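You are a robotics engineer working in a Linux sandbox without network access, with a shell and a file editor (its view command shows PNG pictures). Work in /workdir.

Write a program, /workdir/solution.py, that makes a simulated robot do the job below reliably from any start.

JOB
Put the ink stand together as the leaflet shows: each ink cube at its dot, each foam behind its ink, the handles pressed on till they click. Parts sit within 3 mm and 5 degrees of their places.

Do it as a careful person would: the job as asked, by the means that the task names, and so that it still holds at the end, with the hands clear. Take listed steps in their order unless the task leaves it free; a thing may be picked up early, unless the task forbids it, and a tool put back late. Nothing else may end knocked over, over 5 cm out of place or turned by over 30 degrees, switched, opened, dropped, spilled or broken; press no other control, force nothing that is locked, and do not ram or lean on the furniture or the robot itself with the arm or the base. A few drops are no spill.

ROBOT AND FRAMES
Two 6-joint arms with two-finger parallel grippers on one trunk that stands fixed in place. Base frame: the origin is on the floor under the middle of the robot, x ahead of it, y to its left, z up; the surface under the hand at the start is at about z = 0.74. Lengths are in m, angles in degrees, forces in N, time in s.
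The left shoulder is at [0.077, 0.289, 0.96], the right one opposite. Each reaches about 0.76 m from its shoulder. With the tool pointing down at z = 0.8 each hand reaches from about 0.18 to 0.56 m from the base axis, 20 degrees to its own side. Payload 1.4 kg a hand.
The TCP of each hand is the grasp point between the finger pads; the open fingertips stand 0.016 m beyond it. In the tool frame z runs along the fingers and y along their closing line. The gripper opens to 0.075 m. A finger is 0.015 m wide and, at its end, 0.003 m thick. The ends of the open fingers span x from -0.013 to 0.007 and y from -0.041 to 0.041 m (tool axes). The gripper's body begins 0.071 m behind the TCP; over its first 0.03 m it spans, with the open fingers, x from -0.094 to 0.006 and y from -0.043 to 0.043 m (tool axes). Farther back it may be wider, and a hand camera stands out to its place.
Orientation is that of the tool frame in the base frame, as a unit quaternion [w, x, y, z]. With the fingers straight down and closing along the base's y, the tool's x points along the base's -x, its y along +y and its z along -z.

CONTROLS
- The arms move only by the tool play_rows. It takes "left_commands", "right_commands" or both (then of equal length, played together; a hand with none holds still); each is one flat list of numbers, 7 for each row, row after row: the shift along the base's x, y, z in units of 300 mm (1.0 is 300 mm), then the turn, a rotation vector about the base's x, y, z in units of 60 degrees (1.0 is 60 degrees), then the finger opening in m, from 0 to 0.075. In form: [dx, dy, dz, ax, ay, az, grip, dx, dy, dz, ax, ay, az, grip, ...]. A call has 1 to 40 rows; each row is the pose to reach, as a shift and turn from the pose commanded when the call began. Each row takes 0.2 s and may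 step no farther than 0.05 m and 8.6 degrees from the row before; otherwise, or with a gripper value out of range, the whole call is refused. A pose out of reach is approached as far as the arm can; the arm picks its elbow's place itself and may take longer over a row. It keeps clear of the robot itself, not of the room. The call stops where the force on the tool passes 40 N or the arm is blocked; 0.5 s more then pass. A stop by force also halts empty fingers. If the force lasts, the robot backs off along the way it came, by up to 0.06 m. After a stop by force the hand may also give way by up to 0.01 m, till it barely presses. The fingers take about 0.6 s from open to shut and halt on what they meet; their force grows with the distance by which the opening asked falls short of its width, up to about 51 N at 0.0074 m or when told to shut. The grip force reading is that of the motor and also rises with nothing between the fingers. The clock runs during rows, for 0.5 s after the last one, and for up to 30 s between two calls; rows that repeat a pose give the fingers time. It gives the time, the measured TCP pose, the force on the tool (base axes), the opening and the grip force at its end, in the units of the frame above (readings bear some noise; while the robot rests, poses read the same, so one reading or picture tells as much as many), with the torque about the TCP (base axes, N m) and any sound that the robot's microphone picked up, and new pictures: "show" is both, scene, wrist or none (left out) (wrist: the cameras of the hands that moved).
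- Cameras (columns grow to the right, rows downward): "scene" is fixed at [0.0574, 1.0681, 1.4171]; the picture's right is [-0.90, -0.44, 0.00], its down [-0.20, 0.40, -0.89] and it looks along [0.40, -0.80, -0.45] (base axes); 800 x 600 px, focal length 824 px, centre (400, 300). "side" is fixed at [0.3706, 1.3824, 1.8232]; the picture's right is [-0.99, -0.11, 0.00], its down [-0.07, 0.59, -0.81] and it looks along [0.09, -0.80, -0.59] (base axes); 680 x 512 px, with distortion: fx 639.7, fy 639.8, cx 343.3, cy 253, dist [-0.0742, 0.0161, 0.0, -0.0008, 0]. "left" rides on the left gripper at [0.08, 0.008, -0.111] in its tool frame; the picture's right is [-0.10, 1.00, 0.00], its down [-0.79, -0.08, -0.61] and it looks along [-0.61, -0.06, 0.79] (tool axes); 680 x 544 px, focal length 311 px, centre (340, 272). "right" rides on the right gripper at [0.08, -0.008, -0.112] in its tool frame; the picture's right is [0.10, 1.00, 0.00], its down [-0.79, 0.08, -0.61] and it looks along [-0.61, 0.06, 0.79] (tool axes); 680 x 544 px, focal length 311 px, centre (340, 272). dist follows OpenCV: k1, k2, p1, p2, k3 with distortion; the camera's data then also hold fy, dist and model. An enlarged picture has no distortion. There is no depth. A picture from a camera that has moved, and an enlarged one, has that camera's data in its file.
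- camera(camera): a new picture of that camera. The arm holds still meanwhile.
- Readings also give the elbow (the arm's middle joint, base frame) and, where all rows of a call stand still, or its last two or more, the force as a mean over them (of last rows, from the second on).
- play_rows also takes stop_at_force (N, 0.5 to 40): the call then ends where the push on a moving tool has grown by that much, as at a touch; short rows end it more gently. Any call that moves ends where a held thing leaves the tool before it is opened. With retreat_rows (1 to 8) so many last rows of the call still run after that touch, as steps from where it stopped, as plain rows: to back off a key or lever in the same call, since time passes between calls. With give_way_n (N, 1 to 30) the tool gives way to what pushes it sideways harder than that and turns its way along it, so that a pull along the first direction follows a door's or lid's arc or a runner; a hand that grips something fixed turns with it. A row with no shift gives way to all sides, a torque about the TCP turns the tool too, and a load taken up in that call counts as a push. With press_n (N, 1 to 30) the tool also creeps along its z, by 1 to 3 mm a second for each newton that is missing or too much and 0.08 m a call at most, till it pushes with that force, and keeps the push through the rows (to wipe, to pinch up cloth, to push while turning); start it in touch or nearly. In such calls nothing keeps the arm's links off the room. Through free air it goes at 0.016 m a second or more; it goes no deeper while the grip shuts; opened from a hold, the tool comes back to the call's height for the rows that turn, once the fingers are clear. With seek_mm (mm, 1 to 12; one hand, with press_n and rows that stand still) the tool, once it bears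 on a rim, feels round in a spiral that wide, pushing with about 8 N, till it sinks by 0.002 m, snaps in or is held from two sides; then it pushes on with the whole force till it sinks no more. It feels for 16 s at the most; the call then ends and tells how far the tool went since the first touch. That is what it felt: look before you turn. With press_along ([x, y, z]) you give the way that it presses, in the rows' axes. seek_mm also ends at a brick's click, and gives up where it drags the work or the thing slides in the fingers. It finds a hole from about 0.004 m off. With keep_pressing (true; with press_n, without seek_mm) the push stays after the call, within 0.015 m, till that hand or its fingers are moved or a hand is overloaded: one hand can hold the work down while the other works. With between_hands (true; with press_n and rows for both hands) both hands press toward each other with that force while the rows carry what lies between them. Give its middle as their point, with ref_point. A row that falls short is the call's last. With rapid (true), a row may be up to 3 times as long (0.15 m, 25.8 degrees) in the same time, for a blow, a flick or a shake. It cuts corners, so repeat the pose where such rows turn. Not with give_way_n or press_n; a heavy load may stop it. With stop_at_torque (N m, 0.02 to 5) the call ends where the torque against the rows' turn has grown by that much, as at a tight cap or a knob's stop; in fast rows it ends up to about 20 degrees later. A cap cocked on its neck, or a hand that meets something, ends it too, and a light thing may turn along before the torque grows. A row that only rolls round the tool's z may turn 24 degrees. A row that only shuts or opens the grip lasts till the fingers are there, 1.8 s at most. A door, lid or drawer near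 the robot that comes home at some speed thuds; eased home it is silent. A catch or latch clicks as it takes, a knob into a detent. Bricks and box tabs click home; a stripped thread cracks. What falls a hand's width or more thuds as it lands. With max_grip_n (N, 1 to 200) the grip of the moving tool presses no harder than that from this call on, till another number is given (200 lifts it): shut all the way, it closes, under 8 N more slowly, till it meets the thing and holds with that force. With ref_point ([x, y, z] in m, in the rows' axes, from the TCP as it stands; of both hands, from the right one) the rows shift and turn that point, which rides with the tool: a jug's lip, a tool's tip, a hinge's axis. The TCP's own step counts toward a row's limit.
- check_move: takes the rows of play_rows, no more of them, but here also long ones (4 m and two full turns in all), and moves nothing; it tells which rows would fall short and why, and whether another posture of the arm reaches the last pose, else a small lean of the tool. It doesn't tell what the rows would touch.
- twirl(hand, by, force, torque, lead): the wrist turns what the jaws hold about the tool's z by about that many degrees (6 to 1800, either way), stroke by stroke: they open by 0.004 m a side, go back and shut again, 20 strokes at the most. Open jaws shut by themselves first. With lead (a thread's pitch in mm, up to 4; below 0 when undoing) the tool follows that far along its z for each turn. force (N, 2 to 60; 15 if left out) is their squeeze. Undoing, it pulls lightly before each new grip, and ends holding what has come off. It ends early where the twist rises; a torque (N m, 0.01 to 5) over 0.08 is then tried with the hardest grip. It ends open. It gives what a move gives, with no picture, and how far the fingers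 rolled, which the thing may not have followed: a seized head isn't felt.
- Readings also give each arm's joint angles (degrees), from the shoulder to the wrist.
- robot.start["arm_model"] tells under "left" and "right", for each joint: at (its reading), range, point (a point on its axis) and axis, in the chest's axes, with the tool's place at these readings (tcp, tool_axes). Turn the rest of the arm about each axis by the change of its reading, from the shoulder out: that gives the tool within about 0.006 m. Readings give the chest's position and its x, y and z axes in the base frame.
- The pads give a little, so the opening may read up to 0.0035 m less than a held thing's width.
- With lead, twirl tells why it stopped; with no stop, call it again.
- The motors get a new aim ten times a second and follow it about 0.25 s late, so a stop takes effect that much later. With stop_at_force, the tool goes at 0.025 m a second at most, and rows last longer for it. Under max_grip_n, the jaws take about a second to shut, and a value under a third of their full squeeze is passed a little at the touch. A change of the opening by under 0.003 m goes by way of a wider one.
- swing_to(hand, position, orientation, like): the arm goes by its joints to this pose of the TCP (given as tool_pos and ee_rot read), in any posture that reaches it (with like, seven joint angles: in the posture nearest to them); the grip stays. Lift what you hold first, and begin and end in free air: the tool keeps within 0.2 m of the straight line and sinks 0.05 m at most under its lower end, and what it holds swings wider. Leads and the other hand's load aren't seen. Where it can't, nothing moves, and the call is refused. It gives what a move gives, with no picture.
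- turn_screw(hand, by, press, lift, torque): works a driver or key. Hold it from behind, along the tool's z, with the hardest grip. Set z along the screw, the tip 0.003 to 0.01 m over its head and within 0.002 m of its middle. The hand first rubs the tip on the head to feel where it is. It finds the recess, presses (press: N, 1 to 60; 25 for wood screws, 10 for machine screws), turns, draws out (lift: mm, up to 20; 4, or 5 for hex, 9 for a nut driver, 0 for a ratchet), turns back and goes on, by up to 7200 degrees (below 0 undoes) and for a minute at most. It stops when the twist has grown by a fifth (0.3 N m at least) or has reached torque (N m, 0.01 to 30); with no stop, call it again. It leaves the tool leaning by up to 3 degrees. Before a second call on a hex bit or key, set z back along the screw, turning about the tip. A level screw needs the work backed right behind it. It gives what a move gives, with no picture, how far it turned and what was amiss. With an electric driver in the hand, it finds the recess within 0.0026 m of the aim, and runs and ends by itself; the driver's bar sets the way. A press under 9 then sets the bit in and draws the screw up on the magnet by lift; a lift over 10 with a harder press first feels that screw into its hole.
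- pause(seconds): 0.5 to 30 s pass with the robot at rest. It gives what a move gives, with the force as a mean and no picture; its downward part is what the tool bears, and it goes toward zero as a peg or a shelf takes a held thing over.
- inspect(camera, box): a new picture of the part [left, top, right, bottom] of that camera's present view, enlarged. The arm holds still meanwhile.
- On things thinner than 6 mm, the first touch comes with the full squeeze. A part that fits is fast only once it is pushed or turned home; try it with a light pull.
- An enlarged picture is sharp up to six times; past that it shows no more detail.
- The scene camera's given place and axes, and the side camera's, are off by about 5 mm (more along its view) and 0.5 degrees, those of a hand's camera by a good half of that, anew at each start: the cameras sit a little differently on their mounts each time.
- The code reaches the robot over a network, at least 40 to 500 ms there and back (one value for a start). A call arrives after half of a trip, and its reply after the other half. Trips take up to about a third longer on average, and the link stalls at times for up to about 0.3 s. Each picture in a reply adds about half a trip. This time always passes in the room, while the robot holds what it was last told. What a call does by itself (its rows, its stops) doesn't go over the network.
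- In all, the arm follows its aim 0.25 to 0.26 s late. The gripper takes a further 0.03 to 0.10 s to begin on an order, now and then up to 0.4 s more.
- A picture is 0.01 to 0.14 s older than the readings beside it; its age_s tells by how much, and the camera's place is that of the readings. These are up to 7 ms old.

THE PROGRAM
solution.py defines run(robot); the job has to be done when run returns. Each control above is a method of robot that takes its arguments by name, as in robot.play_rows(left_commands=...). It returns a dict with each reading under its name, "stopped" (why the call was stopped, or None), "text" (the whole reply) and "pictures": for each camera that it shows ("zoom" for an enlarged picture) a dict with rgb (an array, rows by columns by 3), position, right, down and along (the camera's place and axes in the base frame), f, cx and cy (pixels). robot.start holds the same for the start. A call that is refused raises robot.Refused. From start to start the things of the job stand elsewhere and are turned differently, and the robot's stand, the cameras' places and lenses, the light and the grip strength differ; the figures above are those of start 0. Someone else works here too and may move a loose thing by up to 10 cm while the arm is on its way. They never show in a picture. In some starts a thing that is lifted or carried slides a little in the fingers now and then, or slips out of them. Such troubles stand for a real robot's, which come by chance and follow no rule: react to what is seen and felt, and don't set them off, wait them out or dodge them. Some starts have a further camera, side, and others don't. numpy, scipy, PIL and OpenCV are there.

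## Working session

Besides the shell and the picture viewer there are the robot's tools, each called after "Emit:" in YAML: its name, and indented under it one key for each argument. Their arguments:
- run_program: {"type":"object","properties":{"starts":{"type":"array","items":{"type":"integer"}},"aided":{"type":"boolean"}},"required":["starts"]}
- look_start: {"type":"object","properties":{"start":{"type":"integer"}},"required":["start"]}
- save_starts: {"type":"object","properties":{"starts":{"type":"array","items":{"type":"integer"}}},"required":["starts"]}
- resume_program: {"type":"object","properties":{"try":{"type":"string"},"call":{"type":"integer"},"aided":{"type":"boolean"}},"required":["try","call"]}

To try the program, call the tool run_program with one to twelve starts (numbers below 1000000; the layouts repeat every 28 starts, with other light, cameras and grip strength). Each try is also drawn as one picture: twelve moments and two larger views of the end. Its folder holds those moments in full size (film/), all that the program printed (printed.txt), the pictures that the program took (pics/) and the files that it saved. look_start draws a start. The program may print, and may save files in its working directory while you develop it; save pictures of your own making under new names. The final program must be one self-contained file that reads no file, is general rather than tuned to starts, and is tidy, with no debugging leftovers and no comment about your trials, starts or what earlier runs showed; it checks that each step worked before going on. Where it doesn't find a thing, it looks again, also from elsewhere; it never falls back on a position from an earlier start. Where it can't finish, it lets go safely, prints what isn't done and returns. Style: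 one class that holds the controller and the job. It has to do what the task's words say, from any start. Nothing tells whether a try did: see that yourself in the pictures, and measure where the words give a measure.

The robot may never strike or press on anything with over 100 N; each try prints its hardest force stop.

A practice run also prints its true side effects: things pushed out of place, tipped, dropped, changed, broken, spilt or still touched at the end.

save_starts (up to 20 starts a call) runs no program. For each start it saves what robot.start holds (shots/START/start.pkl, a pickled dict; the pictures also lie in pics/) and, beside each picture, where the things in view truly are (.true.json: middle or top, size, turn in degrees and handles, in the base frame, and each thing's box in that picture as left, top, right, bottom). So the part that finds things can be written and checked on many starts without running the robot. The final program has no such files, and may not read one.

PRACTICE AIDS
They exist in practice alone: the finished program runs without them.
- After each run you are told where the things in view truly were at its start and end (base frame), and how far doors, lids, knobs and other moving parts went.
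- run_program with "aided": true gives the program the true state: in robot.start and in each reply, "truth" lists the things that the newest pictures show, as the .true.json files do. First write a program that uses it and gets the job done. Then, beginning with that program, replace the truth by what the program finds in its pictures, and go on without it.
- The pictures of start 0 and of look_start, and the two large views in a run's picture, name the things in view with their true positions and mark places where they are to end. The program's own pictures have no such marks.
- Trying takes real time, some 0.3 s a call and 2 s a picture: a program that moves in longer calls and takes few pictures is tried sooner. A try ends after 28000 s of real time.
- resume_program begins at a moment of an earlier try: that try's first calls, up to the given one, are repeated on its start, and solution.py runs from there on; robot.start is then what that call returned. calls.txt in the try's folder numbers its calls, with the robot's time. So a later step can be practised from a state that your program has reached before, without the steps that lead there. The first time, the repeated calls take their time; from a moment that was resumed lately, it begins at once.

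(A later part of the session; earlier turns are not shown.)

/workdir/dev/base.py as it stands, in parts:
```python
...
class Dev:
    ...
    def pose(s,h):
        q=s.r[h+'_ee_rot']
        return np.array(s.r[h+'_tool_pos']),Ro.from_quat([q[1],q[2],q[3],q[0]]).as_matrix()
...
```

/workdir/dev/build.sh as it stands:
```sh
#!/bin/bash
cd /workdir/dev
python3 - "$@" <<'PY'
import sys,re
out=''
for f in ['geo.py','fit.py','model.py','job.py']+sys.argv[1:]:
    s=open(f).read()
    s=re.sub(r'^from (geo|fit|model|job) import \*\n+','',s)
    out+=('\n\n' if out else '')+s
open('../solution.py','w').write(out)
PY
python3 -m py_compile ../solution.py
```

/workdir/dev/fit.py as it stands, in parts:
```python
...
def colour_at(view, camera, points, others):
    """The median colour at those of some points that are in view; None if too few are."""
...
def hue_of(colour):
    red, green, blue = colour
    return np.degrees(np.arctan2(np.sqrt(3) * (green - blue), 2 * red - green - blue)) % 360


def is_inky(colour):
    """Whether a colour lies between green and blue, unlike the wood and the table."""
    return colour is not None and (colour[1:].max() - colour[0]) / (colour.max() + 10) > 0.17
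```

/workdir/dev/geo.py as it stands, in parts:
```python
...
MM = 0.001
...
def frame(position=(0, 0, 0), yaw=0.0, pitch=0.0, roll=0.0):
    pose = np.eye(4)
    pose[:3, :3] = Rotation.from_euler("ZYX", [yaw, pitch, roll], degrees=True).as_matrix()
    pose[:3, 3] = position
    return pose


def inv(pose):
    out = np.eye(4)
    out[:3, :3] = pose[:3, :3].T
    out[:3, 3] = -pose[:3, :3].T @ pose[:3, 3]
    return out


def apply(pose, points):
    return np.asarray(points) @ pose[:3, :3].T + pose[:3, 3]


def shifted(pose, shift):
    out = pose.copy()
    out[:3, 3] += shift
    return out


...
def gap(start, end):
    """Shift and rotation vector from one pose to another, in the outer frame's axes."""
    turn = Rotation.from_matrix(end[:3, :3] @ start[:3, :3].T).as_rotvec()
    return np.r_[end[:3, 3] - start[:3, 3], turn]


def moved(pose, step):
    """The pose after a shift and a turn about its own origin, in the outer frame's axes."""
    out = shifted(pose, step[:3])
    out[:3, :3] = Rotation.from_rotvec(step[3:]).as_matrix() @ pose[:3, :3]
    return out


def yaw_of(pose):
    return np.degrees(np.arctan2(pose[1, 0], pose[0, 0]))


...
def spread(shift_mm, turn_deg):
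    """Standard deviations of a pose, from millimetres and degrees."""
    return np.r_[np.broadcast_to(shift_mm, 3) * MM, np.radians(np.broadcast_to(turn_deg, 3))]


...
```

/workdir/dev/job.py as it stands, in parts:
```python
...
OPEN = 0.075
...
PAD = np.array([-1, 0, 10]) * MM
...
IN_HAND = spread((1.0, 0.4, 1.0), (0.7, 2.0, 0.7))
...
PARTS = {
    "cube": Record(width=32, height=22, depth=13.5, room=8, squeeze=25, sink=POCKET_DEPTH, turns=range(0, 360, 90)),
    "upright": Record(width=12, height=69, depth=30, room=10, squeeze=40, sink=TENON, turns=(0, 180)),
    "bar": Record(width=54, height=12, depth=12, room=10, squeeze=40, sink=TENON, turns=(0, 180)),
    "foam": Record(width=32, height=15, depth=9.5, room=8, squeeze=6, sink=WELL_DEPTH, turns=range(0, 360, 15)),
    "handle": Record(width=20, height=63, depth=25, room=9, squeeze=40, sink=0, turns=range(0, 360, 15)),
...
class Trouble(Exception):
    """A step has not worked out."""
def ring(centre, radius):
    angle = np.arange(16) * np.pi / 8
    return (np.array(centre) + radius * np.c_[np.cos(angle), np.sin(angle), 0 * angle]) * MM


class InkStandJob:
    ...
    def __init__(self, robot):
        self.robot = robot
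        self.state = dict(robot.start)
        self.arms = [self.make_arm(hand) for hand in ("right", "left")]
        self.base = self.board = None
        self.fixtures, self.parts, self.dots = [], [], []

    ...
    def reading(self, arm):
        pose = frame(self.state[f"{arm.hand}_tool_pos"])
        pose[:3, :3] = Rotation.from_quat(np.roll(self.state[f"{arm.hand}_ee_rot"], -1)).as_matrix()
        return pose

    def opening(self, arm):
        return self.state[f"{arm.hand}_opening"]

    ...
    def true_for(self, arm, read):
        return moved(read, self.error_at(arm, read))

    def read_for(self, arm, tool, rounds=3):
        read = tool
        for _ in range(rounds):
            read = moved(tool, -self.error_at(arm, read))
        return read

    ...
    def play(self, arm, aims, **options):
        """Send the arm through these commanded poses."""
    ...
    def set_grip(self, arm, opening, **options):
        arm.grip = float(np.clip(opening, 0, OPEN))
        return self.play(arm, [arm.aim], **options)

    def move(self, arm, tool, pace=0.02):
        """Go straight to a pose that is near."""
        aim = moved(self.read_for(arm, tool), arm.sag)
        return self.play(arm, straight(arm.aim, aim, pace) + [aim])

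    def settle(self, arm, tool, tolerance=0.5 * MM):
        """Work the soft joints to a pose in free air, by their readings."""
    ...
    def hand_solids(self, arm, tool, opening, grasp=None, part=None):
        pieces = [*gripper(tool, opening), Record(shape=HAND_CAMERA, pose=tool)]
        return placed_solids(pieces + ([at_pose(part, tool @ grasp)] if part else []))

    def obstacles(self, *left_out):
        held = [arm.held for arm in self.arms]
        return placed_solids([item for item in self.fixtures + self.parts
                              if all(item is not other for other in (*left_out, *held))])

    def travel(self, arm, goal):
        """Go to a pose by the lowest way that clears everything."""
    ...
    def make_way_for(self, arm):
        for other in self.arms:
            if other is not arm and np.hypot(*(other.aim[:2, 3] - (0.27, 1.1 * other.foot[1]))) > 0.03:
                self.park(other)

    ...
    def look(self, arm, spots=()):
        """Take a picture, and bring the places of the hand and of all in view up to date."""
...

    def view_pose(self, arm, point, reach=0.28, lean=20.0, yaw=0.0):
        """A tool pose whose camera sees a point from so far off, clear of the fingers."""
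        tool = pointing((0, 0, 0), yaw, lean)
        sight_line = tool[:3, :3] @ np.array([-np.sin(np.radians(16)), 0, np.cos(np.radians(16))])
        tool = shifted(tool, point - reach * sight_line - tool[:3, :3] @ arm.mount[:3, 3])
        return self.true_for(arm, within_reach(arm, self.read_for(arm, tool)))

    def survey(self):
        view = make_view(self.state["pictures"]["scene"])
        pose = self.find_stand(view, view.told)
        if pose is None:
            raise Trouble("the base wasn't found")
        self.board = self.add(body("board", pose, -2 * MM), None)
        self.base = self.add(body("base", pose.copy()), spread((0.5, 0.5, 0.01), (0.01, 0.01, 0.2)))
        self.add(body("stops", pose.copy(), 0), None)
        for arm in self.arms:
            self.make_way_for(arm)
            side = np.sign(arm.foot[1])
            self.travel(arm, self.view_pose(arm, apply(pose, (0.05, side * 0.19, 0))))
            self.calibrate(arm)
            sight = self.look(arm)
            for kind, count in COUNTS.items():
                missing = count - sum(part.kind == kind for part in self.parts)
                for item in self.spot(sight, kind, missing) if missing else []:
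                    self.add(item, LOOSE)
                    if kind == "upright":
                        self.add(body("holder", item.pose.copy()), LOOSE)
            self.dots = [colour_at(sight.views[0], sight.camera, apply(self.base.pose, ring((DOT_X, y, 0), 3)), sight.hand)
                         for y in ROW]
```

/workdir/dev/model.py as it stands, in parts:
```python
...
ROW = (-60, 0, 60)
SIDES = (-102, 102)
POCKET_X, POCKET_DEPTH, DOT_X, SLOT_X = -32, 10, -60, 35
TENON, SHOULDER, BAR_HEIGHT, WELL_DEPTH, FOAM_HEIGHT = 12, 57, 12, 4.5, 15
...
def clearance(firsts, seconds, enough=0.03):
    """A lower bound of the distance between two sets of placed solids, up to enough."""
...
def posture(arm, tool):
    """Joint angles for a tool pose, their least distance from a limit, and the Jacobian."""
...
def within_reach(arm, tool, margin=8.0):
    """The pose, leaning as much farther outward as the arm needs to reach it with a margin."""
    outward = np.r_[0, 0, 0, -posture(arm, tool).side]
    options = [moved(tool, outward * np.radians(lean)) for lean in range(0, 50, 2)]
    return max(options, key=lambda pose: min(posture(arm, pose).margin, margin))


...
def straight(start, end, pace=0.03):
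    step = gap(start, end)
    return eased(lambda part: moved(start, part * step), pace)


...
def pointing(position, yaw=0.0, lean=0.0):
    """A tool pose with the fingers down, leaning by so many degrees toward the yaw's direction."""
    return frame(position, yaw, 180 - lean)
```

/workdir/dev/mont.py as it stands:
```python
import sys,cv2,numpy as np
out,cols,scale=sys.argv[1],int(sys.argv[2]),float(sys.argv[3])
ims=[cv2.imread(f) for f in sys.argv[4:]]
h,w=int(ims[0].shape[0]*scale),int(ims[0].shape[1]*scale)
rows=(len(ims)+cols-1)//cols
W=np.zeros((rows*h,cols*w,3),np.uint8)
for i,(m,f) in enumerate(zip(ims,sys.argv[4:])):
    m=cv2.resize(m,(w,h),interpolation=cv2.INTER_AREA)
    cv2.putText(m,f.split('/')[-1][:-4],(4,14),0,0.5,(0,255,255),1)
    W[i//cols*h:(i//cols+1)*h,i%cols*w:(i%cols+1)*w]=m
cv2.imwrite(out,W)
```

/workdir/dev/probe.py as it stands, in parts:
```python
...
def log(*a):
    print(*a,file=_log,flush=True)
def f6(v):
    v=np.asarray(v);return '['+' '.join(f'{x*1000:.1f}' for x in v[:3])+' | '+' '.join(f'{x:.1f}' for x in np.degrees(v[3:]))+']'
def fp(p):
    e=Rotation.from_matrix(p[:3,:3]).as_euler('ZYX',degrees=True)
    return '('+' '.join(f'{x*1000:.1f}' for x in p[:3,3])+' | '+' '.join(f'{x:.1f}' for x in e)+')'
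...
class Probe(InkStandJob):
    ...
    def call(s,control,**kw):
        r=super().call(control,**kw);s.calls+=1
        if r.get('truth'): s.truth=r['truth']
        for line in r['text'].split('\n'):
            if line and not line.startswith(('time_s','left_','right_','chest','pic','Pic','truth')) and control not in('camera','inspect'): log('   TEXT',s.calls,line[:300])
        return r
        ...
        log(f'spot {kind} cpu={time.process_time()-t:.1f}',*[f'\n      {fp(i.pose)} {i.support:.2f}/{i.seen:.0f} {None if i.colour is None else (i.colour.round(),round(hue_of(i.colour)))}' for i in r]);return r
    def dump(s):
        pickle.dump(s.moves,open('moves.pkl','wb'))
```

View /workdir/pics/m.png

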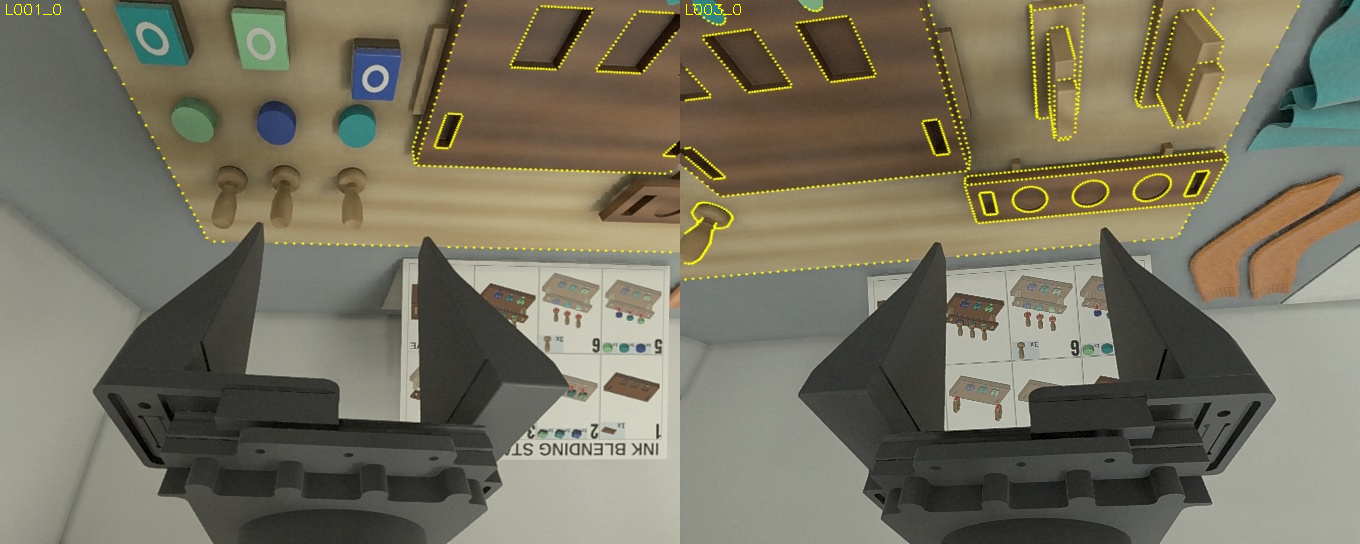

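```bash
cd /workdir/dev; python3 - <<'EOF'
s=open('job.py').read()
s=s.replace("def view_pose(self, arm, point, reach=0.28, lean=20.0, yaw=0.0)","def view_pose(self, arm, point, reach=0.29, lean=10.0, yaw=0.0)")
s=s.replace("apply(pose, (0.05, side * 0.19, 0))","apply(pose, (0.035, side * 0.18, 0))")
a=s.index("            self.dots = [colour_at(")
s=s[:a]+'''            for index, y in enumerate(ROW):
                points = apply(self.base.pose, ring((DOT_X, y, 0), 3))
                colour = colour_at(sight.views[0], sight.camera, points, sight.hand)
                if is_inky(colour):
                    self.dots[index] = hue_of(colour)

    # ------------------------------------------------------------ planning a grasp

    def effort(self, arm, tool):
        """What it costs the arm to work at a pose; infinite where it can't."""
        read = self.read_for(arm, tool, 1)
        margin = min(posture(arm, shifted(read, lift * Z)).margin for lift in (0, 0.025))
        return np.inf if margin < 2 else max(0, 12 - margin) ** 2 / 50

    def holds(self, part):
        """Tool poses that take hold of a part as it lies, each with its cost."""
        spec, yaw = PARTS[part.kind], yaw_of(part.pose)
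        bar = part.kind == "bar"
        for turn, lean, roll, offset in itertools.product(
                spec.turns, range(0, 51, 5), (-12, -8, -4, 0, 4, 8, 12) if bar else [0], (-30, 0, 30) if bar else [0]):
            tool = pointing((0, 0, 0), yaw + turn + 90 * bar, lean) @ frame(roll=roll)
            tips = apply(tool, np.array([(x, y * spec.width / 2, 16) for x in (-4, 6.5) for y in (-1, 1)]) * MM)
            position = apply(part.pose, np.array([0, offset, spec.height - spec.depth]) * MM) - apply(tool, PAD)
            position[2] = part.pose[2, 3] + (spec.height - spec.depth) * MM - tips[:, 2].min()
            yield shifted(tool, position), (lean / 25) ** 2 + (roll / 5) ** 2 + (offset / 35) ** 2

    def crowding(self, arm, tool, opening, obstacles):
        room = clearance(self.hand_solids(arm, tool, opening), obstacles, 6 * MM)
        return np.inf if room < 0.5 * MM else (6 * MM - room) / (3 * MM)

    def plan(self, part, target, on=None):
        """The easiest way for one hand to take a part from where it is to a target pose."""
        spec = PARTS[part.kind]
        around = self.obstacles(part)
        beside = self.obstacles(part, on, *[item for item in self.fixtures])
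        options = []
        for arm in self.arms:
            for tool, cost in self.holds(part):
                if tool[0, 0] > 0.3:
                    continue
                cost += self.effort(arm, tool) + 0.3 * tool[1, 0] ** 2
                if cost < np.inf:
                    options.append((cost, arm, tool))
        best = Record(cost=np.inf)
        for cost, arm, tool in sorted(options, key=lambda option: option[0]):
            if cost >= best.cost:
                break
            cost += self.crowding(arm, tool, (spec.width + 2 * spec.room) * MM, around)
            for turn in spec.turns if cost < best.cost else []:
                end = target @ frame(yaw=turn) @ inv(part.pose) @ tool
                if end[0, 0] > 0.3:
                    continue
                total = cost + self.effort(arm, end) + 0.3 * end[1, 0] ** 2
                if total < best.cost:
                    total += self.crowding(arm, end, (spec.width + 12) * MM, beside)
                if total < best.cost:
                    best = Record(cost=total, arm=arm, grasp=inv(tool) @ part.pose, turn=frame(yaw=turn))
        return best

    # ------------------------------------------------------------ handling

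    def middle(self, part):
        return apply(part.pose, PARTS[part.kind].height / 2 * MM * Z)

    def take(self, part, plan):
        arm, spec = plan.arm, PARTS[part.kind]
        self.make_way_for(arm)
        arm.grip = min((spec.width + 2 * spec.room) * MM, OPEN)

        def hold(height=0.0):
            return shifted(part.pose @ inv(plan.grasp), height * Z)

        over = (spec.depth + 16) * MM
        self.travel(arm, self.reachable(arm, hold(over)))
        self.look(arm, [(self.middle(part), 45 * MM)])
        if not part.shown:
            raise Trouble(f"the {part.kind} isn't where it was")
        self.move(arm, self.reachable(arm, hold(over / 2 + 6 * MM)))
        self.move(arm, hold(2 * MM))
        self.look(arm)
        self.settle(arm, hold(), 0.8 * MM)
        grasp = inv(self.tool(arm)) @ part.pose
        self.set_grip(arm, 0, max_grip_n=spec.squeeze)
        self.play(arm, [arm.aim] * 3)
        if not 0.4 * spec.width * MM < self.opening(arm) < (spec.width + 4) * MM:
            raise Trouble(f"the fingers didn't close on the {part.kind}")
        grasp[1, 3] = plan.grasp[1, 3]
        arm.held, part.grasp, part.doubt = part, grasp, spread((1.0, 0.7, 1.0), (4 if part.kind == "bar" else 1.5, 2.0, 2.0))
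        self.move(arm, self.reachable(arm, shifted(self.tool(arm), 22 * MM * Z)), 0.012)

    def reachable(self, arm, tool):
        return self.true_for(arm, within_reach(arm, self.read_for(arm, tool), 3.0))

    def line_up(self, arm, target, spots, tolerance):
        """Bring the held part to a pose by sight."""
        part = arm.held
        for _ in range(4):
            self.look(arm, spots)
            if not part.shown:
                raise Trouble(f"the {part.kind} doesn't show in the hand")
            part.doubt = IN_HAND
            miss = gap(part.pose, target())
            self.note("miss", miss)
            if np.linalg.norm(miss[:2]) + (0.1 if part.kind == "bar" else 0.015) * np.linalg.norm(miss[3:]) < tolerance and abs(miss[2]) < 1.5 * MM:
                return
            self.settle(arm, target() @ inv(part.grasp), 0.4 * MM)

    def put(self, part, plan, on, offset):
        arm, spec = plan.arm, PARTS[part.kind]

        def target(height):
            return shifted(on.pose @ offset @ plan.turn, height * MM * Z)

        rim = target(spec.sink)[:3, 3]
        spots = [(rim + 10 * MM * Z, 48 * MM)]
        if part.kind == "bar":
            spots = [(apply(target(spec.sink), y * MM * Y), 45 * MM) for y in SIDES]
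        self.travel(arm, self.reachable(arm, target(spec.sink + 14) @ inv(part.grasp)))
        self.look(arm, spots)
        self.move(arm, target(spec.sink + 4) @ inv(part.grasp), 0.01)
        self.line_up(arm, lambda: target(spec.sink + 4), spots, 0.6 * MM)
        self.insert(arm, part, target, spots)
        self.release(arm)
        self.look(arm, spots)
        self.note("placed", gap(target(0), part.pose))

    def note(self, *words):
        pass

    def height_left(self, arm, target):
        return (self.tool(arm) @ arm.held.grasp)[2, 3] - target(0)[2, 3]

    def insert(self, arm, part, target, spots):
        spec = PARTS[part.kind]
        for step in (4, 4, 3, 3, 3, 3, 3):
            aim = shifted(arm.aim, -step * MM * Z)
            self.play(arm, straight(arm.aim, aim, 0.004) + [aim])
            self.note("left", gap(target(0), self.tool(arm) @ part.grasp))
            if (self.reading(arm)[2, 3] - arm.aim[2, 3]) > 6 * MM:
                break
        self.look(arm, spots)
        self.note("in", gap(target(0), part.pose))

    def release(self, arm):
        part = arm.held
        part.pose, part.doubt, arm.held = self.tool(arm) @ part.grasp, spread(1.5, 2), None
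        aim = moved(self.reading(arm), arm.sag)
        self.play(arm, straight(arm.aim, aim, 0.01))
        self.set_grip(arm, (PARTS[part.kind].width + 14) * MM, max_grip_n=200)
        self.move(arm, self.reachable(arm, shifted(self.tool(arm), (PARTS[part.kind].depth + 14) * MM * Z)))

    def install(self, part, on, position):
        offset = frame(np.array(position) * MM)
        plan = self.plan(part, on.pose @ offset, on)
        self.note("plan", plan)
        self.take(part, plan)
        self.put(part, plan, on, offset)
        part.placed = True

    def by_colour(self, kind):
        """The parts of a kind in the order of the dots that they belong to."""
        parts = sorted((part for part in self.parts if part.kind == kind), key=lambda part: hue_of(part.colour))
        return [parts[rank] for rank in np.argsort(np.argsort(self.dots))]

    def run(self):
        self.survey()
        for y, cube in zip(ROW, self.by_colour("cube")):
            self.install(cube, self.base, (POCKET_X, y, -POCKET_DEPTH))
        uprights = sorted((part for part in self.parts if part.kind == "upright"), key=lambda part: part.pose[1, 3])
        for y, upright in zip(SIDES, uprights):
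            self.install(upright, self.base, (SLOT_X, y, -TENON))
        bar = next(part for part in self.parts if part.kind == "bar")
        self.install(bar, self.base, (SLOT_X, 0, SHOULDER - TENON))
        foams = self.by_colour("foam")
        for y, foam in zip(ROW, foams):
            self.install(foam, self.base, (SLOT_X, y, SHOULDER - TENON + BAR_HEIGHT - WELL_DEPTH))
        for foam, handle in zip(foams[::-1], [part for part in self.parts if part.kind == "handle"]):
            self.install(handle, foam, (0, 0, FOAM_HEIGHT))
'''
s=s.replace("self.fixtures, self.parts, self.dots = [], [], []","self.fixtures, self.parts, self.dots = [], [], [None] * 3")
s=s.replace('"bar": Record(width=54, height=12, depth=12,','"bar": Record(width=54, height=12, depth=18,')
open('job.py','w').write(s)
s=open('probe.py').read()
s=s.replace("    def dump(s):",'''    def note(s,w,v):
        if w=='plan':
            if v.cost==np.inf: log('PLAN none');return
            g=v.grasp;log('PLAN',v.arm.hand,f'cost {v.cost:.2f} lean {np.degrees(np.arcsin(g[0,2]*-1)):.0f} roll {np.degrees(np.arcsin(g[1,2])):.0f} turn {yaw_of(v.turn):.0f}',fp(g))
        else: log(' *',w,f6(v) if isinstance(v,np.ndarray) else v)
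    def dump(s):''')
s=s.replace("('time_s','left_','right_',","('time_s','left_','right_','left joints','right joints',")
open('probe.py','w').write(s)
EOF
cat > x1.py <<'EOF'
def run(robot):
    j=Probe(robot)
    try: j.run()
    except Trouble as e: print('TROUBLE',e);log('TROUBLE',e)
    finally: j.dump()
EOF
./build.sh probe.py x1.py
```

```text
(no output)
```

Emit:
run_program:
  starts: [8]

```text
start 8: the program crashed; ended at 36 s after 10 calls; force stops 0; side effects: none; picture: runs/008_start8/film.png
truly, at the start (base frame, m): beech upright middle [0.49, 0.195, 0.785], turned -90.0 degrees; beech upright middle [0.49, 0.275, 0.785], turned -90.0 degrees; well bar middle [0.605, 0.227, 0.765], turned -90.0 degrees; mint green ink cube middle [0.47, -0.248, 0.76], turned -90.0 degrees; mint green blending foam middle [0.535, -0.316, 0.756], turned -90.0 degrees; teal ink cube middle [0.451, -0.317, 0.76], turned -163.0 degrees; teal blending foam middle [0.535, -0.18, 0.756], turned -90.0 degrees; blue ink cube middle [0.465, -0.164, 0.76], turned -2.0 degrees; blue blending foam middle [0.535, -0.248, 0.756], turned -90.0 degrees; beech handle middle [0.591, -0.181, 0.78], turned 52.0 degrees; beech handle middle [0.6, -0.248, 0.78], turned -90.0 degrees; beech handle middle [0.6, -0.316, 0.78], turned -90.0 degrees; ink stand base middle [0.492, -0.005, 0.76], turned -90.0 degrees; ink project board middle [0.565, -0.005, 0.751], turned -90.0 degrees
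truly, at the end (base frame, m): beech upright middle [0.49, 0.195, 0.785], turned -90.0 degrees; beech upright middle [0.49, 0.275, 0.785], turned -90.0 degrees; well bar middle [0.605, 0.227, 0.765], turned -90.0 degrees; mint green ink cube middle [0.47, -0.248, 0.76], turned -90.0 degrees; mint green blending foam middle [0.535, -0.316, 0.756], turned -90.0 degrees; teal ink cube middle [0.451, -0.317, 0.76], turned -163.0 degrees; teal blending foam middle [0.535, -0.18, 0.756], turned -90.0 degrees; blue ink cube middle [0.465, -0.164, 0.76], turned -2.0 degrees; blue blending foam middle [0.535, -0.248, 0.756], turned -90.0 degrees; beech handle middle [0.591, -0.181, 0.78], turned 52.0 degrees; beech handle middle [0.6, -0.248, 0.78], turned -90.0 degrees; beech handle middle [0.6, -0.316, 0.78], turned -90.0 degrees; ink stand base middle [0.492, -0.005, 0.76], turned -90.0 degrees; ink project board middle [0.565, -0.005, 0.751], turned -90.0 degrees; ink stand leaflet middle [0.848, 0.018, 0.873], turned -92.0 degrees; teal tea towel middle [0.507, 0.507, 0.749], its own corners [[0.405, 0.629, 0.741], [0.416, 0.385, 0.741], [0.596, 0.382, 0.742], [0.607, 0.627, 0.741]], 53% lying open
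Traceback (most recent call last):
  File "solution.py", line 1285, in run
    try: j.run()
         ~~~~~^^
  File "solution.py", line 1216, in run
    for y, cube in zip(ROW, self.by_colour("cube")):
                            ~~~~~~~~~~~~~~^^^^^^^^
  File "solution.py", line 1212, in by_colour
    return [parts[rank] for rank in np.argsort(np.argsort(self.dots))]
                                               ~~~~~~~~~~^^^^^^^^^^^
TypeError: '<' not supported between instances of 'NoneType' and 'NoneType'
```

```bash
cd /workdir; grep -v "^      " runs/008_start8/log.txt | cut -c1-200; python3 dev/mont.py pics/m.png 2 0.8 runs/008_start8/L00[12]_0.jpg
```

```text
  play#1 t=5.2 l n=16 read 270.2 330.4 950.4 lag [0.2 0.5 0.4 | 0.3 0.1 0.0] dq 0.12 0.12 -0.18 0.14 0.35 0.12 op 74.9 F [1.4, -0.3, 0.5] 
  play#2 t=11.1 r n=26 read 519.4 -197.3 937.7 lag [0.2 0.1 0.6 | -0.1 -0.1 -0.1] dq 0.04 -0.02 -0.10 0.03 0.11 0.11 op 74.9 F [1.7, -0.9, 0.3] 
calib right True [-1.1 -1.3 -0.0 | -0.0 -0.0 0.0]
look1 #5 r cpu=1.8 surprise [22.2 -23.6 -0.4 | -1.7 1.0 3.2] boa1.00/64 bas0.96/170
spot cube cpu=1.1 
spot foam cpu=0.3 
spot handle cpu=0.3 
spot upright cpu=3.0
spot bar cpu=8.0
  play#6 t=30.5 r n=17 read 270.9 -331.3 949.2 lag [1.0 -1.1 -0.5 | -0.4 0.1 -0.2] dq -0.00 0.28 -0.14 -0.13 0.38 0.16 op 74.9 F [0.3, -0.1, 0.4] 
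  play#7 t=34.8 l n=18 read 514.5 144.9 937.6 lag [-0.8 0.4 1.2 | -0.1 -0.1 -0.3] dq -0.04 -0.45 0.53 -0.24 -0.14 -0.32 op 74.9 F [-1.4, 1.3, -1.0] 
calib left True [-0.3 -3.7 1.6 | -0.1 -0.0 0.1]
look2 #10 l cpu=2.3 surprise [19.5 -18.3 -0.7 | 1.1 0.8 -1.2] boa0.94/71 bas0.96/210 han0.88/29
spot cube cpu=1.2
spot upright cpu=3.4
spot bar cpu=7.6 
```

View /workdir/pics/m.png

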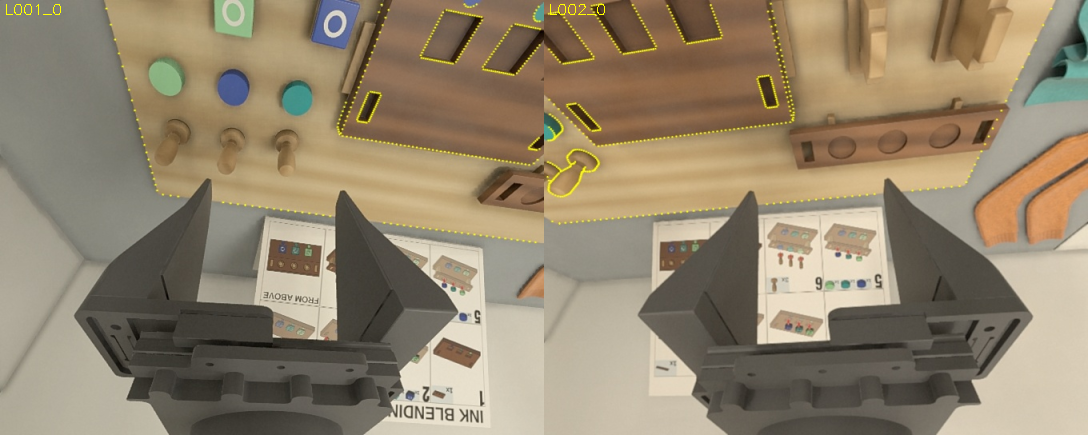

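```bash
cd /workdir/dev; python3 - <<'EOF'
s=open('job.py').read()
a=s.index("    def view_pose("); b=s.index("    def survey(")
s=s[:a]+'''    def view_pose(self, arm, point, reach=0.32, yaw=0.0):
        """A tool pose whose camera sees a point from so far off, clear of the fingers."""
        sight_line = np.array([-np.sin(np.radians(16)), 0, np.cos(np.radians(16))])
        back = frame(-reach * sight_line - arm.mount[:3, 3])
        options = [pointing(point, yaw, lean) @ back for lean in range(14, 50, 3)]
        return max(options, key=lambda tool: min(posture(arm, self.read_for(arm, tool)).margin, 8))

'''+s[b:]
s=s.replace("apply(pose, (0.035, side * 0.18, 0))","apply(pose, (0.01, side * 0.18, 0))")
open('job.py','w').write(s)
EOF
./build.sh probe.py x1.py
```

```text
(no output)
```

Emit:
run_program:
  starts: [8]

```text
start 8: the program ran to its end; ended at 358 s after 281 calls; force stops 0; side effects: is rack is still touched; picture: runs/009_start8/film.png
truly, at the start (base frame, m): beech upright middle [0.49, 0.195, 0.785], turned -90.0 degrees; beech upright middle [0.49, 0.275, 0.785], turned -90.0 degrees; well bar middle [0.605, 0.227, 0.765], turned -90.0 degrees; mint green ink cube middle [0.47, -0.248, 0.76], turned -90.0 degrees; mint green blending foam middle [0.535, -0.316, 0.756], turned -90.0 degrees; teal ink cube middle [0.451, -0.317, 0.76], turned -163.0 degrees; teal blending foam middle [0.535, -0.18, 0.756], turned -90.0 degrees; blue ink cube middle [0.465, -0.164, 0.76], turned -2.0 degrees; blue blending foam middle [0.535, -0.248, 0.756], turned -90.0 degrees; beech handle middle [0.591, -0.181, 0.78], turned 52.0 degrees; beech handle middle [0.6, -0.248, 0.78], turned -90.0 degrees; beech handle middle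 [0.6, -0.316, 0.78], turned -90.0 degrees; ink stand base middle [0.492, -0.005, 0.76], turned -90.0 degrees; ink project board middle [0.565, -0.005, 0.751], turned -90.0 degrees
truly, at the end (base frame, m): beech upright middle [0.49, 0.195, 0.785], turned -90.0 degrees; beech upright middle [0.528, -0.107, 0.793], turned -91.0 degrees; well bar middle [0.526, 0.002, 0.837], turned -85.0 degrees; mint green ink cube middle [0.459, 0.055, 0.772], turned -90.0 degrees; mint green blending foam middle [0.535, -0.316, 0.756], turned -90.0 degrees; teal ink cube middle [0.461, -0.004, 0.772], turned -180.0 degrees; teal blending foam middle [0.535, -0.18, 0.756], turned -90.0 degrees; blue ink cube middle [0.46, -0.065, 0.772], turned -90.0 degrees; blue blending foam middle [0.535, -0.248, 0.756], turned -90.0 degrees; beech handle middle [0.591, -0.181, 0.78], turned 52.0 degrees; beech handle middle [0.6, -0.248, 0.78], turned -90.0 degrees; beech handle middle [0.6, -0.316, 0.78], turned -90.0 degrees; ink stand base middle [0.492, -0.005, 0.76], turned -90.0 degrees; ink project board middle [0.565, -0.005, 0.751], turned -90.0 degrees; ink stand leaflet middle [0.848, 0.018, 0.873], turned -92.0 degrees
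TROUBLE the left camera doesn't show the stand
```

```bash
cd /workdir; cp runs/009_start8/log.txt /tmp/l; grep -n PLAN /tmp/l; awk '/PLAN/{n++} n==1' /tmp/l | cut -c1-190
```

```text
27:PLAN right cost 0.30 lean -0 roll -0 turn -90 (-1.0 0.0 24.5 | -90.0 -0.0 -180.0)
102:PLAN right cost 0.19 lean 10 roll -0 turn 0 (1.7 0.0 25.5 | -180.0 -10.0 -180.0)
188:PLAN right cost 0.64 lean 20 roll -0 turn 0 (4.7 0.0 25.7 | -180.0 -20.1 -180.0)
231:PLAN left cost 4.00 lean 50 roll 0 turn 0 (36.2 -0.0 41.2 | 180.0 -50.0 180.0)
316:PLAN left cost 6.27 lean 30 roll 7 turn 0 (2.1 -0.7 15.3 | 90.0 -8.0 -150.2)
PLAN right cost 0.30 lean -0 roll -0 turn -90 (-1.0 0.0 24.5 | -90.0 -0.0 -180.0)
  play#11 t=52.9 l n=16 read 269.8 329.3 949.4 lag [-0.0 -0.1 0.3 | 0.1 0.2 0.2] dq 0.09 0.12 -0.15 0.17 0.15 0.30 op 74.9 F [0.5, -0.2, 0.1] 
  play#12 t=58.1 r n=21 read 461.7 -167.8 805.8 lag [0.2 -0.3 2.0 | 0.0 0.1 -0.3] dq -0.07 -0.07 -0.37 0.50 -0.05 0.22 op 47.9 F [-1.0, -0.7, 0.7] 
look3 #14 r cpu=1.4 surprise [2.0 -4.4 0.9 | 0.5 0.8 -0.1] boa1.00/29 bas0.91/67 cub0.87/52 cub0.92/174 foa0.97/23 foa0.84/36 han0.81/54 han0.96/11
  play#15 t=61.2 r n=2 read 461.6 -162.0 795.3 lag [1.4 1.2 2.4 | 0.3 -0.2 -0.2] dq -0.00 -0.16 -0.34 0.16 -0.17 0.22 op 47.9 F [0.0, -0.5, 0.9] 
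  play#16 t=62.5 r n=3 read 460.7 -161.9 776.9 lag [0.4 1.2 2.7 | 0.3 -0.2 -0.2] dq 0.04 -0.41 0.03 0.04 -0.17 0.27 op 47.9 F [-0.9, 0.1, 1.0] 
look4 #17 r cpu=0.2 surprise [-0.1 0.1 -0.0 | -0.0 0.1 0.1] boa1.00/22 bas1.00/33 cub1.00/36 cub0.87/72 foa0.89/22 foa0.81/34 han0.86/46
  play#18 t=64.0 r n=2 read 460.3 -163.8 772.5 lag [-0.5 1.0 2.1 | 0.3 -0.1 0.2] dq 0.07 -0.47 0.30 -0.06 -0.19 -0.08 op 47.9 F [-0.8, -0.1, 0.6] 
  play#19 t=65.1 r n=2 read 461.5 -163.7 772.9 lag [-0.1 0.8 1.9 | 0.4 -0.2 0.0] dq 0.00 -0.48 0.34 -0.19 -0.29 -0.03 op 47.9 F [-1.9, -0.7, -0.4] 
  play#20 t=66.8 r n=1 read 462.6 -163.1 772.6 lag [1.0 1.4 1.6 | 0.3 -0.3 -0.1] dq 0.05 -0.21 -0.08 -0.08 -0.18 0.11 op 31.2 F [4.0, 2.2, -0.2] {'max_grip_n': 25}
  play#21 t=68.0 r n=3 read 462.5 -163.2 772.3 lag [0.9 1.3 1.3 | 0.4 -0.2 -0.0] dq 0.00 -0.18 -0.08 -0.07 -0.29 0.06 op 31.2 F [1.4, 1.2, 0.9] 
  play#22 t=69.5 r n=4 read 461.1 -162.9 791.7 lag [-0.8 -0.0 -1.7 | 0.0 -0.1 -0.0] dq 0.05 -0.05 0.53 -0.55 0.03 0.06 op 31.2 F [0.9, -0.1, 0.0] 
  play#23 t=74.8 r n=23 read 456.5 -61.3 810.5 lag [1.8 -0.1 1.3 | 0.2 -0.3 0.3] dq -0.10 -0.03 -0.28 -0.05 -0.05 -0.41 op 31.2 F [0.6, 0.5, 0.9] 
look5 #25 r cpu=0.5 surprise [-1.1 -1.7 -0.3 | -0.7 -0.3 0.0] boa0.83/47 bas0.84/379 cub0.71/39 cub0.44/143 foa0.80/24 foa0.83/22 han1.00/14 han0.92/42 bar0.82/90
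     held cube [1.2 0.2 -0.6 | -0.1 0.5 0.2] (478.6 -87.5 785.7 | -89.3 -0.4 0.1)
     moved handle [1.3 -0.6 -0.0 | 0.0 0.0 8.0] (621.4 -336.7 749.0 | 8.4 0.0 0.0)
  play#26 t=77.1 r n=3 read 456.3 -59.3 799.9 lag [0.6 0.2 1.1 | 0.2 -0.2 -0.2] dq -0.06 -0.22 0.15 -0.16 -0.07 0.19 op 31.2 F [0.3, 0.3, 0.6] 
look6 #28 r cpu=0.3 surprise [-0.4 0.5 -0.1 | -0.1 -0.1 0.1] boa0.91/45 bas0.82/367 cub0.66/26 cub0.92/142 foa0.82/25 foa0.82/23 han1.00/8 han0.92/44 bar0.82/86
     held cube [0.8 -0.4 -0.8 | 0.9 0.5 0.6] (477.2 -85.4 775.7 | -90.4 -0.9 -0.4)
 * miss [1.3 -0.4 -0.7 | 0.9 -0.4 0.8]
  play#29 t=79.0 r n=2 read 455.9 -59.8 796.1 lag [-0.9 0.4 -2.1 | -0.4 0.1 -0.1] dq 0.19 0.37 -0.21 0.15 0.31 0.24 op 31.2 F [1.6, 0.7, -0.1] 
  play#30 t=80.1 r n=2 read 457.2 -61.1 796.5 lag [-1.2 -0.6 -4.9 | -0.4 0.3 0.0] dq 0.09 0.59 0.05 -0.15 0.24 0.05 op 31.2 F [2.4, 1.6, -0.7] 
  play#31 t=81.2 r n=2 read 458.6 -59.9 800.7 lag [-0.0 -0.4 -3.5 | -0.2 0.0 -0.1] dq 0.02 0.35 0.16 -0.36 0.20 0.13 op 31.2 F [8.6, 4.7, -1.8] 
  play#32 t=82.2 r n=2 read 457.5 -60.1 800.5 lag [0.0 -0.4 -2.4 | -0.1 -0.1 -0.3] dq 0.01 0.01 0.50 -0.56 0.20 0.27 op 31.2 F [1.4, 0.6, -1.0] 
  play#33 t=83.3 r n=2 read 458.0 -60.1 802.0 lag [0.5 -0.4 0.3 | -0.1 -0.3 -0.1] dq -0.01 -0.25 0.36 -0.33 0.19 0.07 op 31.2 F [-2.4, -1.3, -0.2] 
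  play#34 t=84.4 r n=2 read 457.5 -59.8 800.1 lag [0.6 -0.1 1.1 | 0.0 -0.5 0.1] dq 0.03 -0.47 0.58 -0.52 0.19 -0.09 op 31.2 F [0.4, 0.4, 0.6] 
  play#35 t=85.5 r n=2 read 457.6 -60.0 799.2 lag [0.7 -0.0 1.0 | 0.0 -0.3 -0.0] dq -0.00 -0.21 0.13 -0.16 0.12 0.03 op 31.2 F [-1.6, -0.1, -0.7] 
  play#36 t=86.6 r n=2 read 457.5 -60.0 799.2 lag [0.8 0.1 0.9 | -0.0 -0.1 -0.2] dq -0.03 0.02 -0.27 0.17 0.06 0.16 op 31.2 F [-1.0, -0.7, 0.3] 
look7 #38 r cpu=0.3 surprise [-0.1 0.6 -0.0 | 0.1 -0.0 0.0] boa0.95/43 bas0.83/373 cub0.66/19 cub0.92/142 foa0.81/26 foa0.83/23 han0.95/46 bar0.84/87
     held cube [0.1 -0.1 -0.2 | 0.2 -0.1 0.1] (478.4 -85.2 775.0 | -89.9 -0.2 -0.1)
 * miss [0.2 -0.8 -0.0 | 0.2 -0.1 0.3]
  play#39 t=88.5 r n=2 read 457.1 -60.7 797.4 lag [0.2 0.3 -0.9 | -0.2 0.0 0.0] dq 0.07 0.29 -0.36 0.17 0.15 0.06 op 31.2 F [-3.2, -2.9, -0.2] 
  play#40 t=89.6 r n=2 read 457.2 -61.4 796.4 lag [-0.2 -0.2 -3.6 | -0.3 0.1 0.1] dq 0.08 0.55 -0.20 -0.07 0.24 -0.02 op 31.2 F [4.2, 2.2, -0.6] 
  play#41 t=90.7 r n=2 read 456.6 -61.2 797.6 lag [-1.2 -0.5 -5.2 | -0.6 0.4 0.3] dq 0.16 0.80 -0.28 0.11 0.38 -0.13 op 31.2 F [-1.1, 0.0, -0.3] 
  play#42 t=91.7 r n=2 read 458.7 -60.9 801.1 lag [-0.2 -0.5 -3.3 | -0.2 0.3 0.1] dq -0.01 0.55 -0.26 0.04 0.07 -0.13 op 31.2 F [1.8, 0.7, -0.7] 
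  play#43 t=92.8 r n=2 read 458.4 -60.4 802.4 lag [0.6 -0.0 -0.1 | -0.3 0.0 -0.0] dq 0.04 0.35 -0.66 0.47 0.23 0.07 op 31.2 F [-1.2, -0.3, -0.5] 
  play#44 t=93.8 r n=2 read 456.6 -61.8 798.4 lag [-0.4 -0.9 -0.8 | -0.1 0.3 -0.3] dq -0.10 0.12 -0.01 0.15 -0.03 0.20 op 31.2 F [-0.9, -0.7, -0.5] 
  play#45 t=94.9 r n=2 read 456.9 -61.1 798.1 lag [-1.2 -1.1 -1.9 | -0.1 0.1 -0.2] dq -0.04 -0.12 0.68 -0.37 0.07 0.19 op 31.2 F [0.7, 0.7, -0.6] 
  play#46 t=96.0 r n=2 read 458.6 -60.3 802.0 lag [-0.2 -0.5 0.9 | -0.1 0.0 -0.2] dq -0.03 -0.14 0.04 0.16 0.07 0.13 op 31.2 F [-3.7, -1.5, 0.0] 
look8 #48 r cpu=0.3 surprise [-0.1 -0.4 0.0 | -0.0 -0.1 -0.1] boa0.95/44 bas0.81/372 cub0.67/21 cub0.87/142 foa0.77/26 foa0.81/23 han0.95/45 bar0.81/89
     held cube [-0.0 0.0 0.1 | -0.0 0.0 -0.0] (479.6 -85.8 777.8 | -89.6 0.1 0.2)
 * miss [-1.0 0.1 -2.8 | -0.1 0.2 -0.0]
  play#49 t=97.9 r n=2 read 459.2 -59.5 801.6 lag [1.3 0.1 3.3 | 0.1 -0.5 -0.1] dq -0.02 -0.55 0.20 -0.15 0.16 0.11 op 31.2 F [-0.2, -0.8, 0.0] 
  play#50 t=98.9 r n=2 read 456.4 -61.1 797.2 lag [0.1 -0.9 1.3 | -0.2 -0.1 -0.1] dq -0.03 -0.28 0.20 0.04 0.20 0.05 op 31.2 F [-1.7, -1.0, 0.3] 
  play#51 t=100.0 r n=2 read 457.6 -60.1 797.1 lag [-0.0 -0.9 -0.8 | -0.2 -0.2 -0.0] dq -0.00 -0.22 0.55 -0.43 0.27 0.03 op 31.2 F [-0.3, 0.3, 0.0] 
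  play#52 t=101.0 r n=2 read 457.9 -59.8 798.7 lag [0.2 -0.6 -1.3 | -0.2 -0.3 -0.0] dq 0.04 -0.15 0.52 -0.52 0.34 0.04 op 31.2 F [-0.9, -0.3, 0.4] 
  play#53 t=102.1 r n=2 read 459.3 -59.5 801.1 lag [1.8 0.0 0.6 | 0.1 -0.3 -0.1] dq -0.09 0.10 -0.37 0.01 0.04 -0.01 op 31.2 F [-1.4, -1.1, 0.2] 
  play#54 t=103.2 r n=2 read 457.5 -59.9 800.1 lag [1.7 0.2 1.5 | 0.2 0.1 -0.0] dq -0.14 0.42 -1.13 0.74 -0.21 -0.10 op 31.2 F [-1.1, -0.9, 0.7] 
  play#55 t=104.2 r n=2 read 456.4 -61.0 796.6 lag [0.4 -0.7 -1.1 | -0.1 0.5 0.0] dq -0.14 0.73 -1.08 0.84 -0.17 -0.16 op 31.2 F [0.4, 0.6, -0.5] 
  play#56 t=105.2 r n=2 read 456.6 -61.3 796.8 lag [-0.7 -1.9 -3.5 | -0.2 0.4 0.1] dq -0.15 0.46 -0.01 0.05 -0.00 -0.21 op 31.2 F [1.5, 0.5, -0.3] 
look9 #58 r cpu=0.2 surprise [-0.2 0.2 -0.4 | 0.0 0.2 0.0] boa0.95/43 bas0.85/331 cub0.66/19 cub0.85/141 foa0.80/27 foa0.81/23 han0.93/46 bar0.85/86
     held cube [0.0 -0.0 -0.1 | 0.1 -0.1 0.1] (477.2 -86.7 772.3 | -89.7 -0.2 -0.0)
 * miss [1.3 1.0 2.7 | 0.2 -0.0 0.1]
  play#59 t=107.1 r n=2 read 459.7 -59.7 801.9 lag [1.2 -1.2 -1.1 | -0.1 0.1 -0.0] dq -0.18 0.42 -0.53 0.26 0.01 -0.16 op 31.2 F [-0.2, -0.2, 0.0] 
  play#60 t=108.1 r n=2 read 456.6 -60.8 797.9 lag [-0.0 -1.6 -2.8 | -0.3 0.2 -0.2] dq -0.12 0.28 0.13 -0.14 0.16 0.09 op 31.2 F [4.3, 1.8, -0.7] 
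  play#61 t=109.2 r n=2 read 457.9 -59.5 801.7 lag [0.0 -0.7 -0.6 | -0.3 0.1 -0.2] dq 0.01 0.22 -0.28 0.29 0.26 0.17 op 31.2 F [-0.5, -0.5, -0.7] 
  play#62 t=110.2 r n=2 read 458.4 -60.0 800.8 lag [0.6 -0.3 0.6 | -0.3 -0.1 -0.1] dq 0.04 0.10 -0.35 0.30 0.32 0.16 op 31.2 F [1.3, 1.4, -0.8] 
  play#63 t=111.3 r n=2 read 457.6 -60.5 799.1 lag [0.3 -0.4 0.1 | -0.0 0.0 -0.2] dq -0.07 0.05 -0.13 0.12 0.00 0.13 op 31.2 F [0.8, 0.4, 0.6] 
  play#64 t=112.3 r n=2 read 458.1 -60.3 800.0 lag [0.6 -0.3 0.6 | -0.2 -0.1 -0.3] dq 0.01 -0.02 -0.13 0.11 0.26 0.28 op 31.2 F [-3.0, -1.7, -0.4] 
  play#65 t=113.4 r n=2 read 458.0 -60.5 800.1 lag [0.7 -0.4 1.1 | 0.1 -0.1 0.1] dq -0.07 -0.10 -0.09 0.05 -0.01 -0.17 op 31.2 F [-1.2, -1.2, -0.1] 
  play#66 t=114.5 r n=2 read 457.0 -60.1 799.2 lag [-0.1 -0.1 0.8 | 0.1 0.1 0.0] dq -0.06 0.01 -0.18 0.24 -0.17 -0.08 op 31.2 F [-2.5, -1.1, -0.2] 
  play#67 t=115.7 r n=3 read 458.3 -59.2 797.6 lag [1.2 0.8 3.2 | 0.3 -0.1 0.0] dq -0.07 -0.09 -0.56 0.42 -0.26 -0.09 op 31.2 F [-0.3, -0.1, -0.1] 
 * left [0.4 1.3 12.0 | 0.3 0.0 -0.1]
  play#68 t=117.0 r n=3 read 458.4 -59.2 795.2 lag [1.3 0.8 4.8 | 0.2 -0.1 0.0] dq -0.04 -0.13 -0.88 0.82 -0.16 -0.06 op 31.2 F [2.1, 0.1, 1.9] 
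 * left [0.5 1.2 9.6 | 0.2 0.0 -0.1]
  play#69 t=118.2 r n=3 read 458.4 -59.4 795.0 lag [1.3 0.6 7.6 | 0.2 -0.1 0.0] dq -0.06 -0.37 -1.06 1.25 -0.16 -0.08 op 31.2 F [1.3, 0.4, 2.5] 
 * left [0.5 1.0 9.4 | 0.2 0.0 -0.1]
look10 #71 r cpu=0.3 surprise [-0.1 0.2 0.7 | 0.0 0.0 0.1] boa0.93/43 bas0.82/371 cub0.86/14 cub0.93/141 foa0.80/24 foa0.81/24 han0.95/47 bar0.81/84
     held cube [-0.1 -0.0 0.2 | -0.0 0.0 -0.2] (479.0 -84.5 770.9 | -89.5 0.2 -0.0)
 * in [0.5 1.3 9.9 | 0.2 0.0 0.2]
  play#72 t=119.9 r n=1 read 457.5 -58.9 795.5 lag [0.3 0.2 1.6 | 0.1 0.1 0.1] dq -0.02 0.05 -0.45 0.44 -0.11 -0.09 op 31.2 F [2.7, 1.6, 0.2] 
  play#73 t=120.9 r n=1 read 458.0 -59.4 795.2 lag [0.8 -0.3 1.3 | 0.1 -0.0 0.1] dq -0.08 0.01 -0.31 0.25 -0.05 -0.15 op 46.4 F [0.0, -0.2, 0.3] {'max_grip_n': 200}
  play#74 t=122.4 r n=4 read 456.1 -60.7 818.8 lag [-0.7 -1.4 -2.8 | -0.2 0.3 0.1] dq -0.10 0.24 0.23 -0.11 -0.02 -0.18 op 46.4 F [0.6, 0.0, -0.9] 
look11 #76 r cpu=0.4 surprise [0.3 0.0 -0.7 | -0.0 -0.1 -0.0] boa0.96/52 bas0.78/388 cub0.76/37 cub0.34/177!LOST foa0.78/24 foa0.84/21 han1.00/11 han0.93/41 bar0.77/99
 * placed [0.3 1.3 9.9 | 0.2 0.0 0.2]
```

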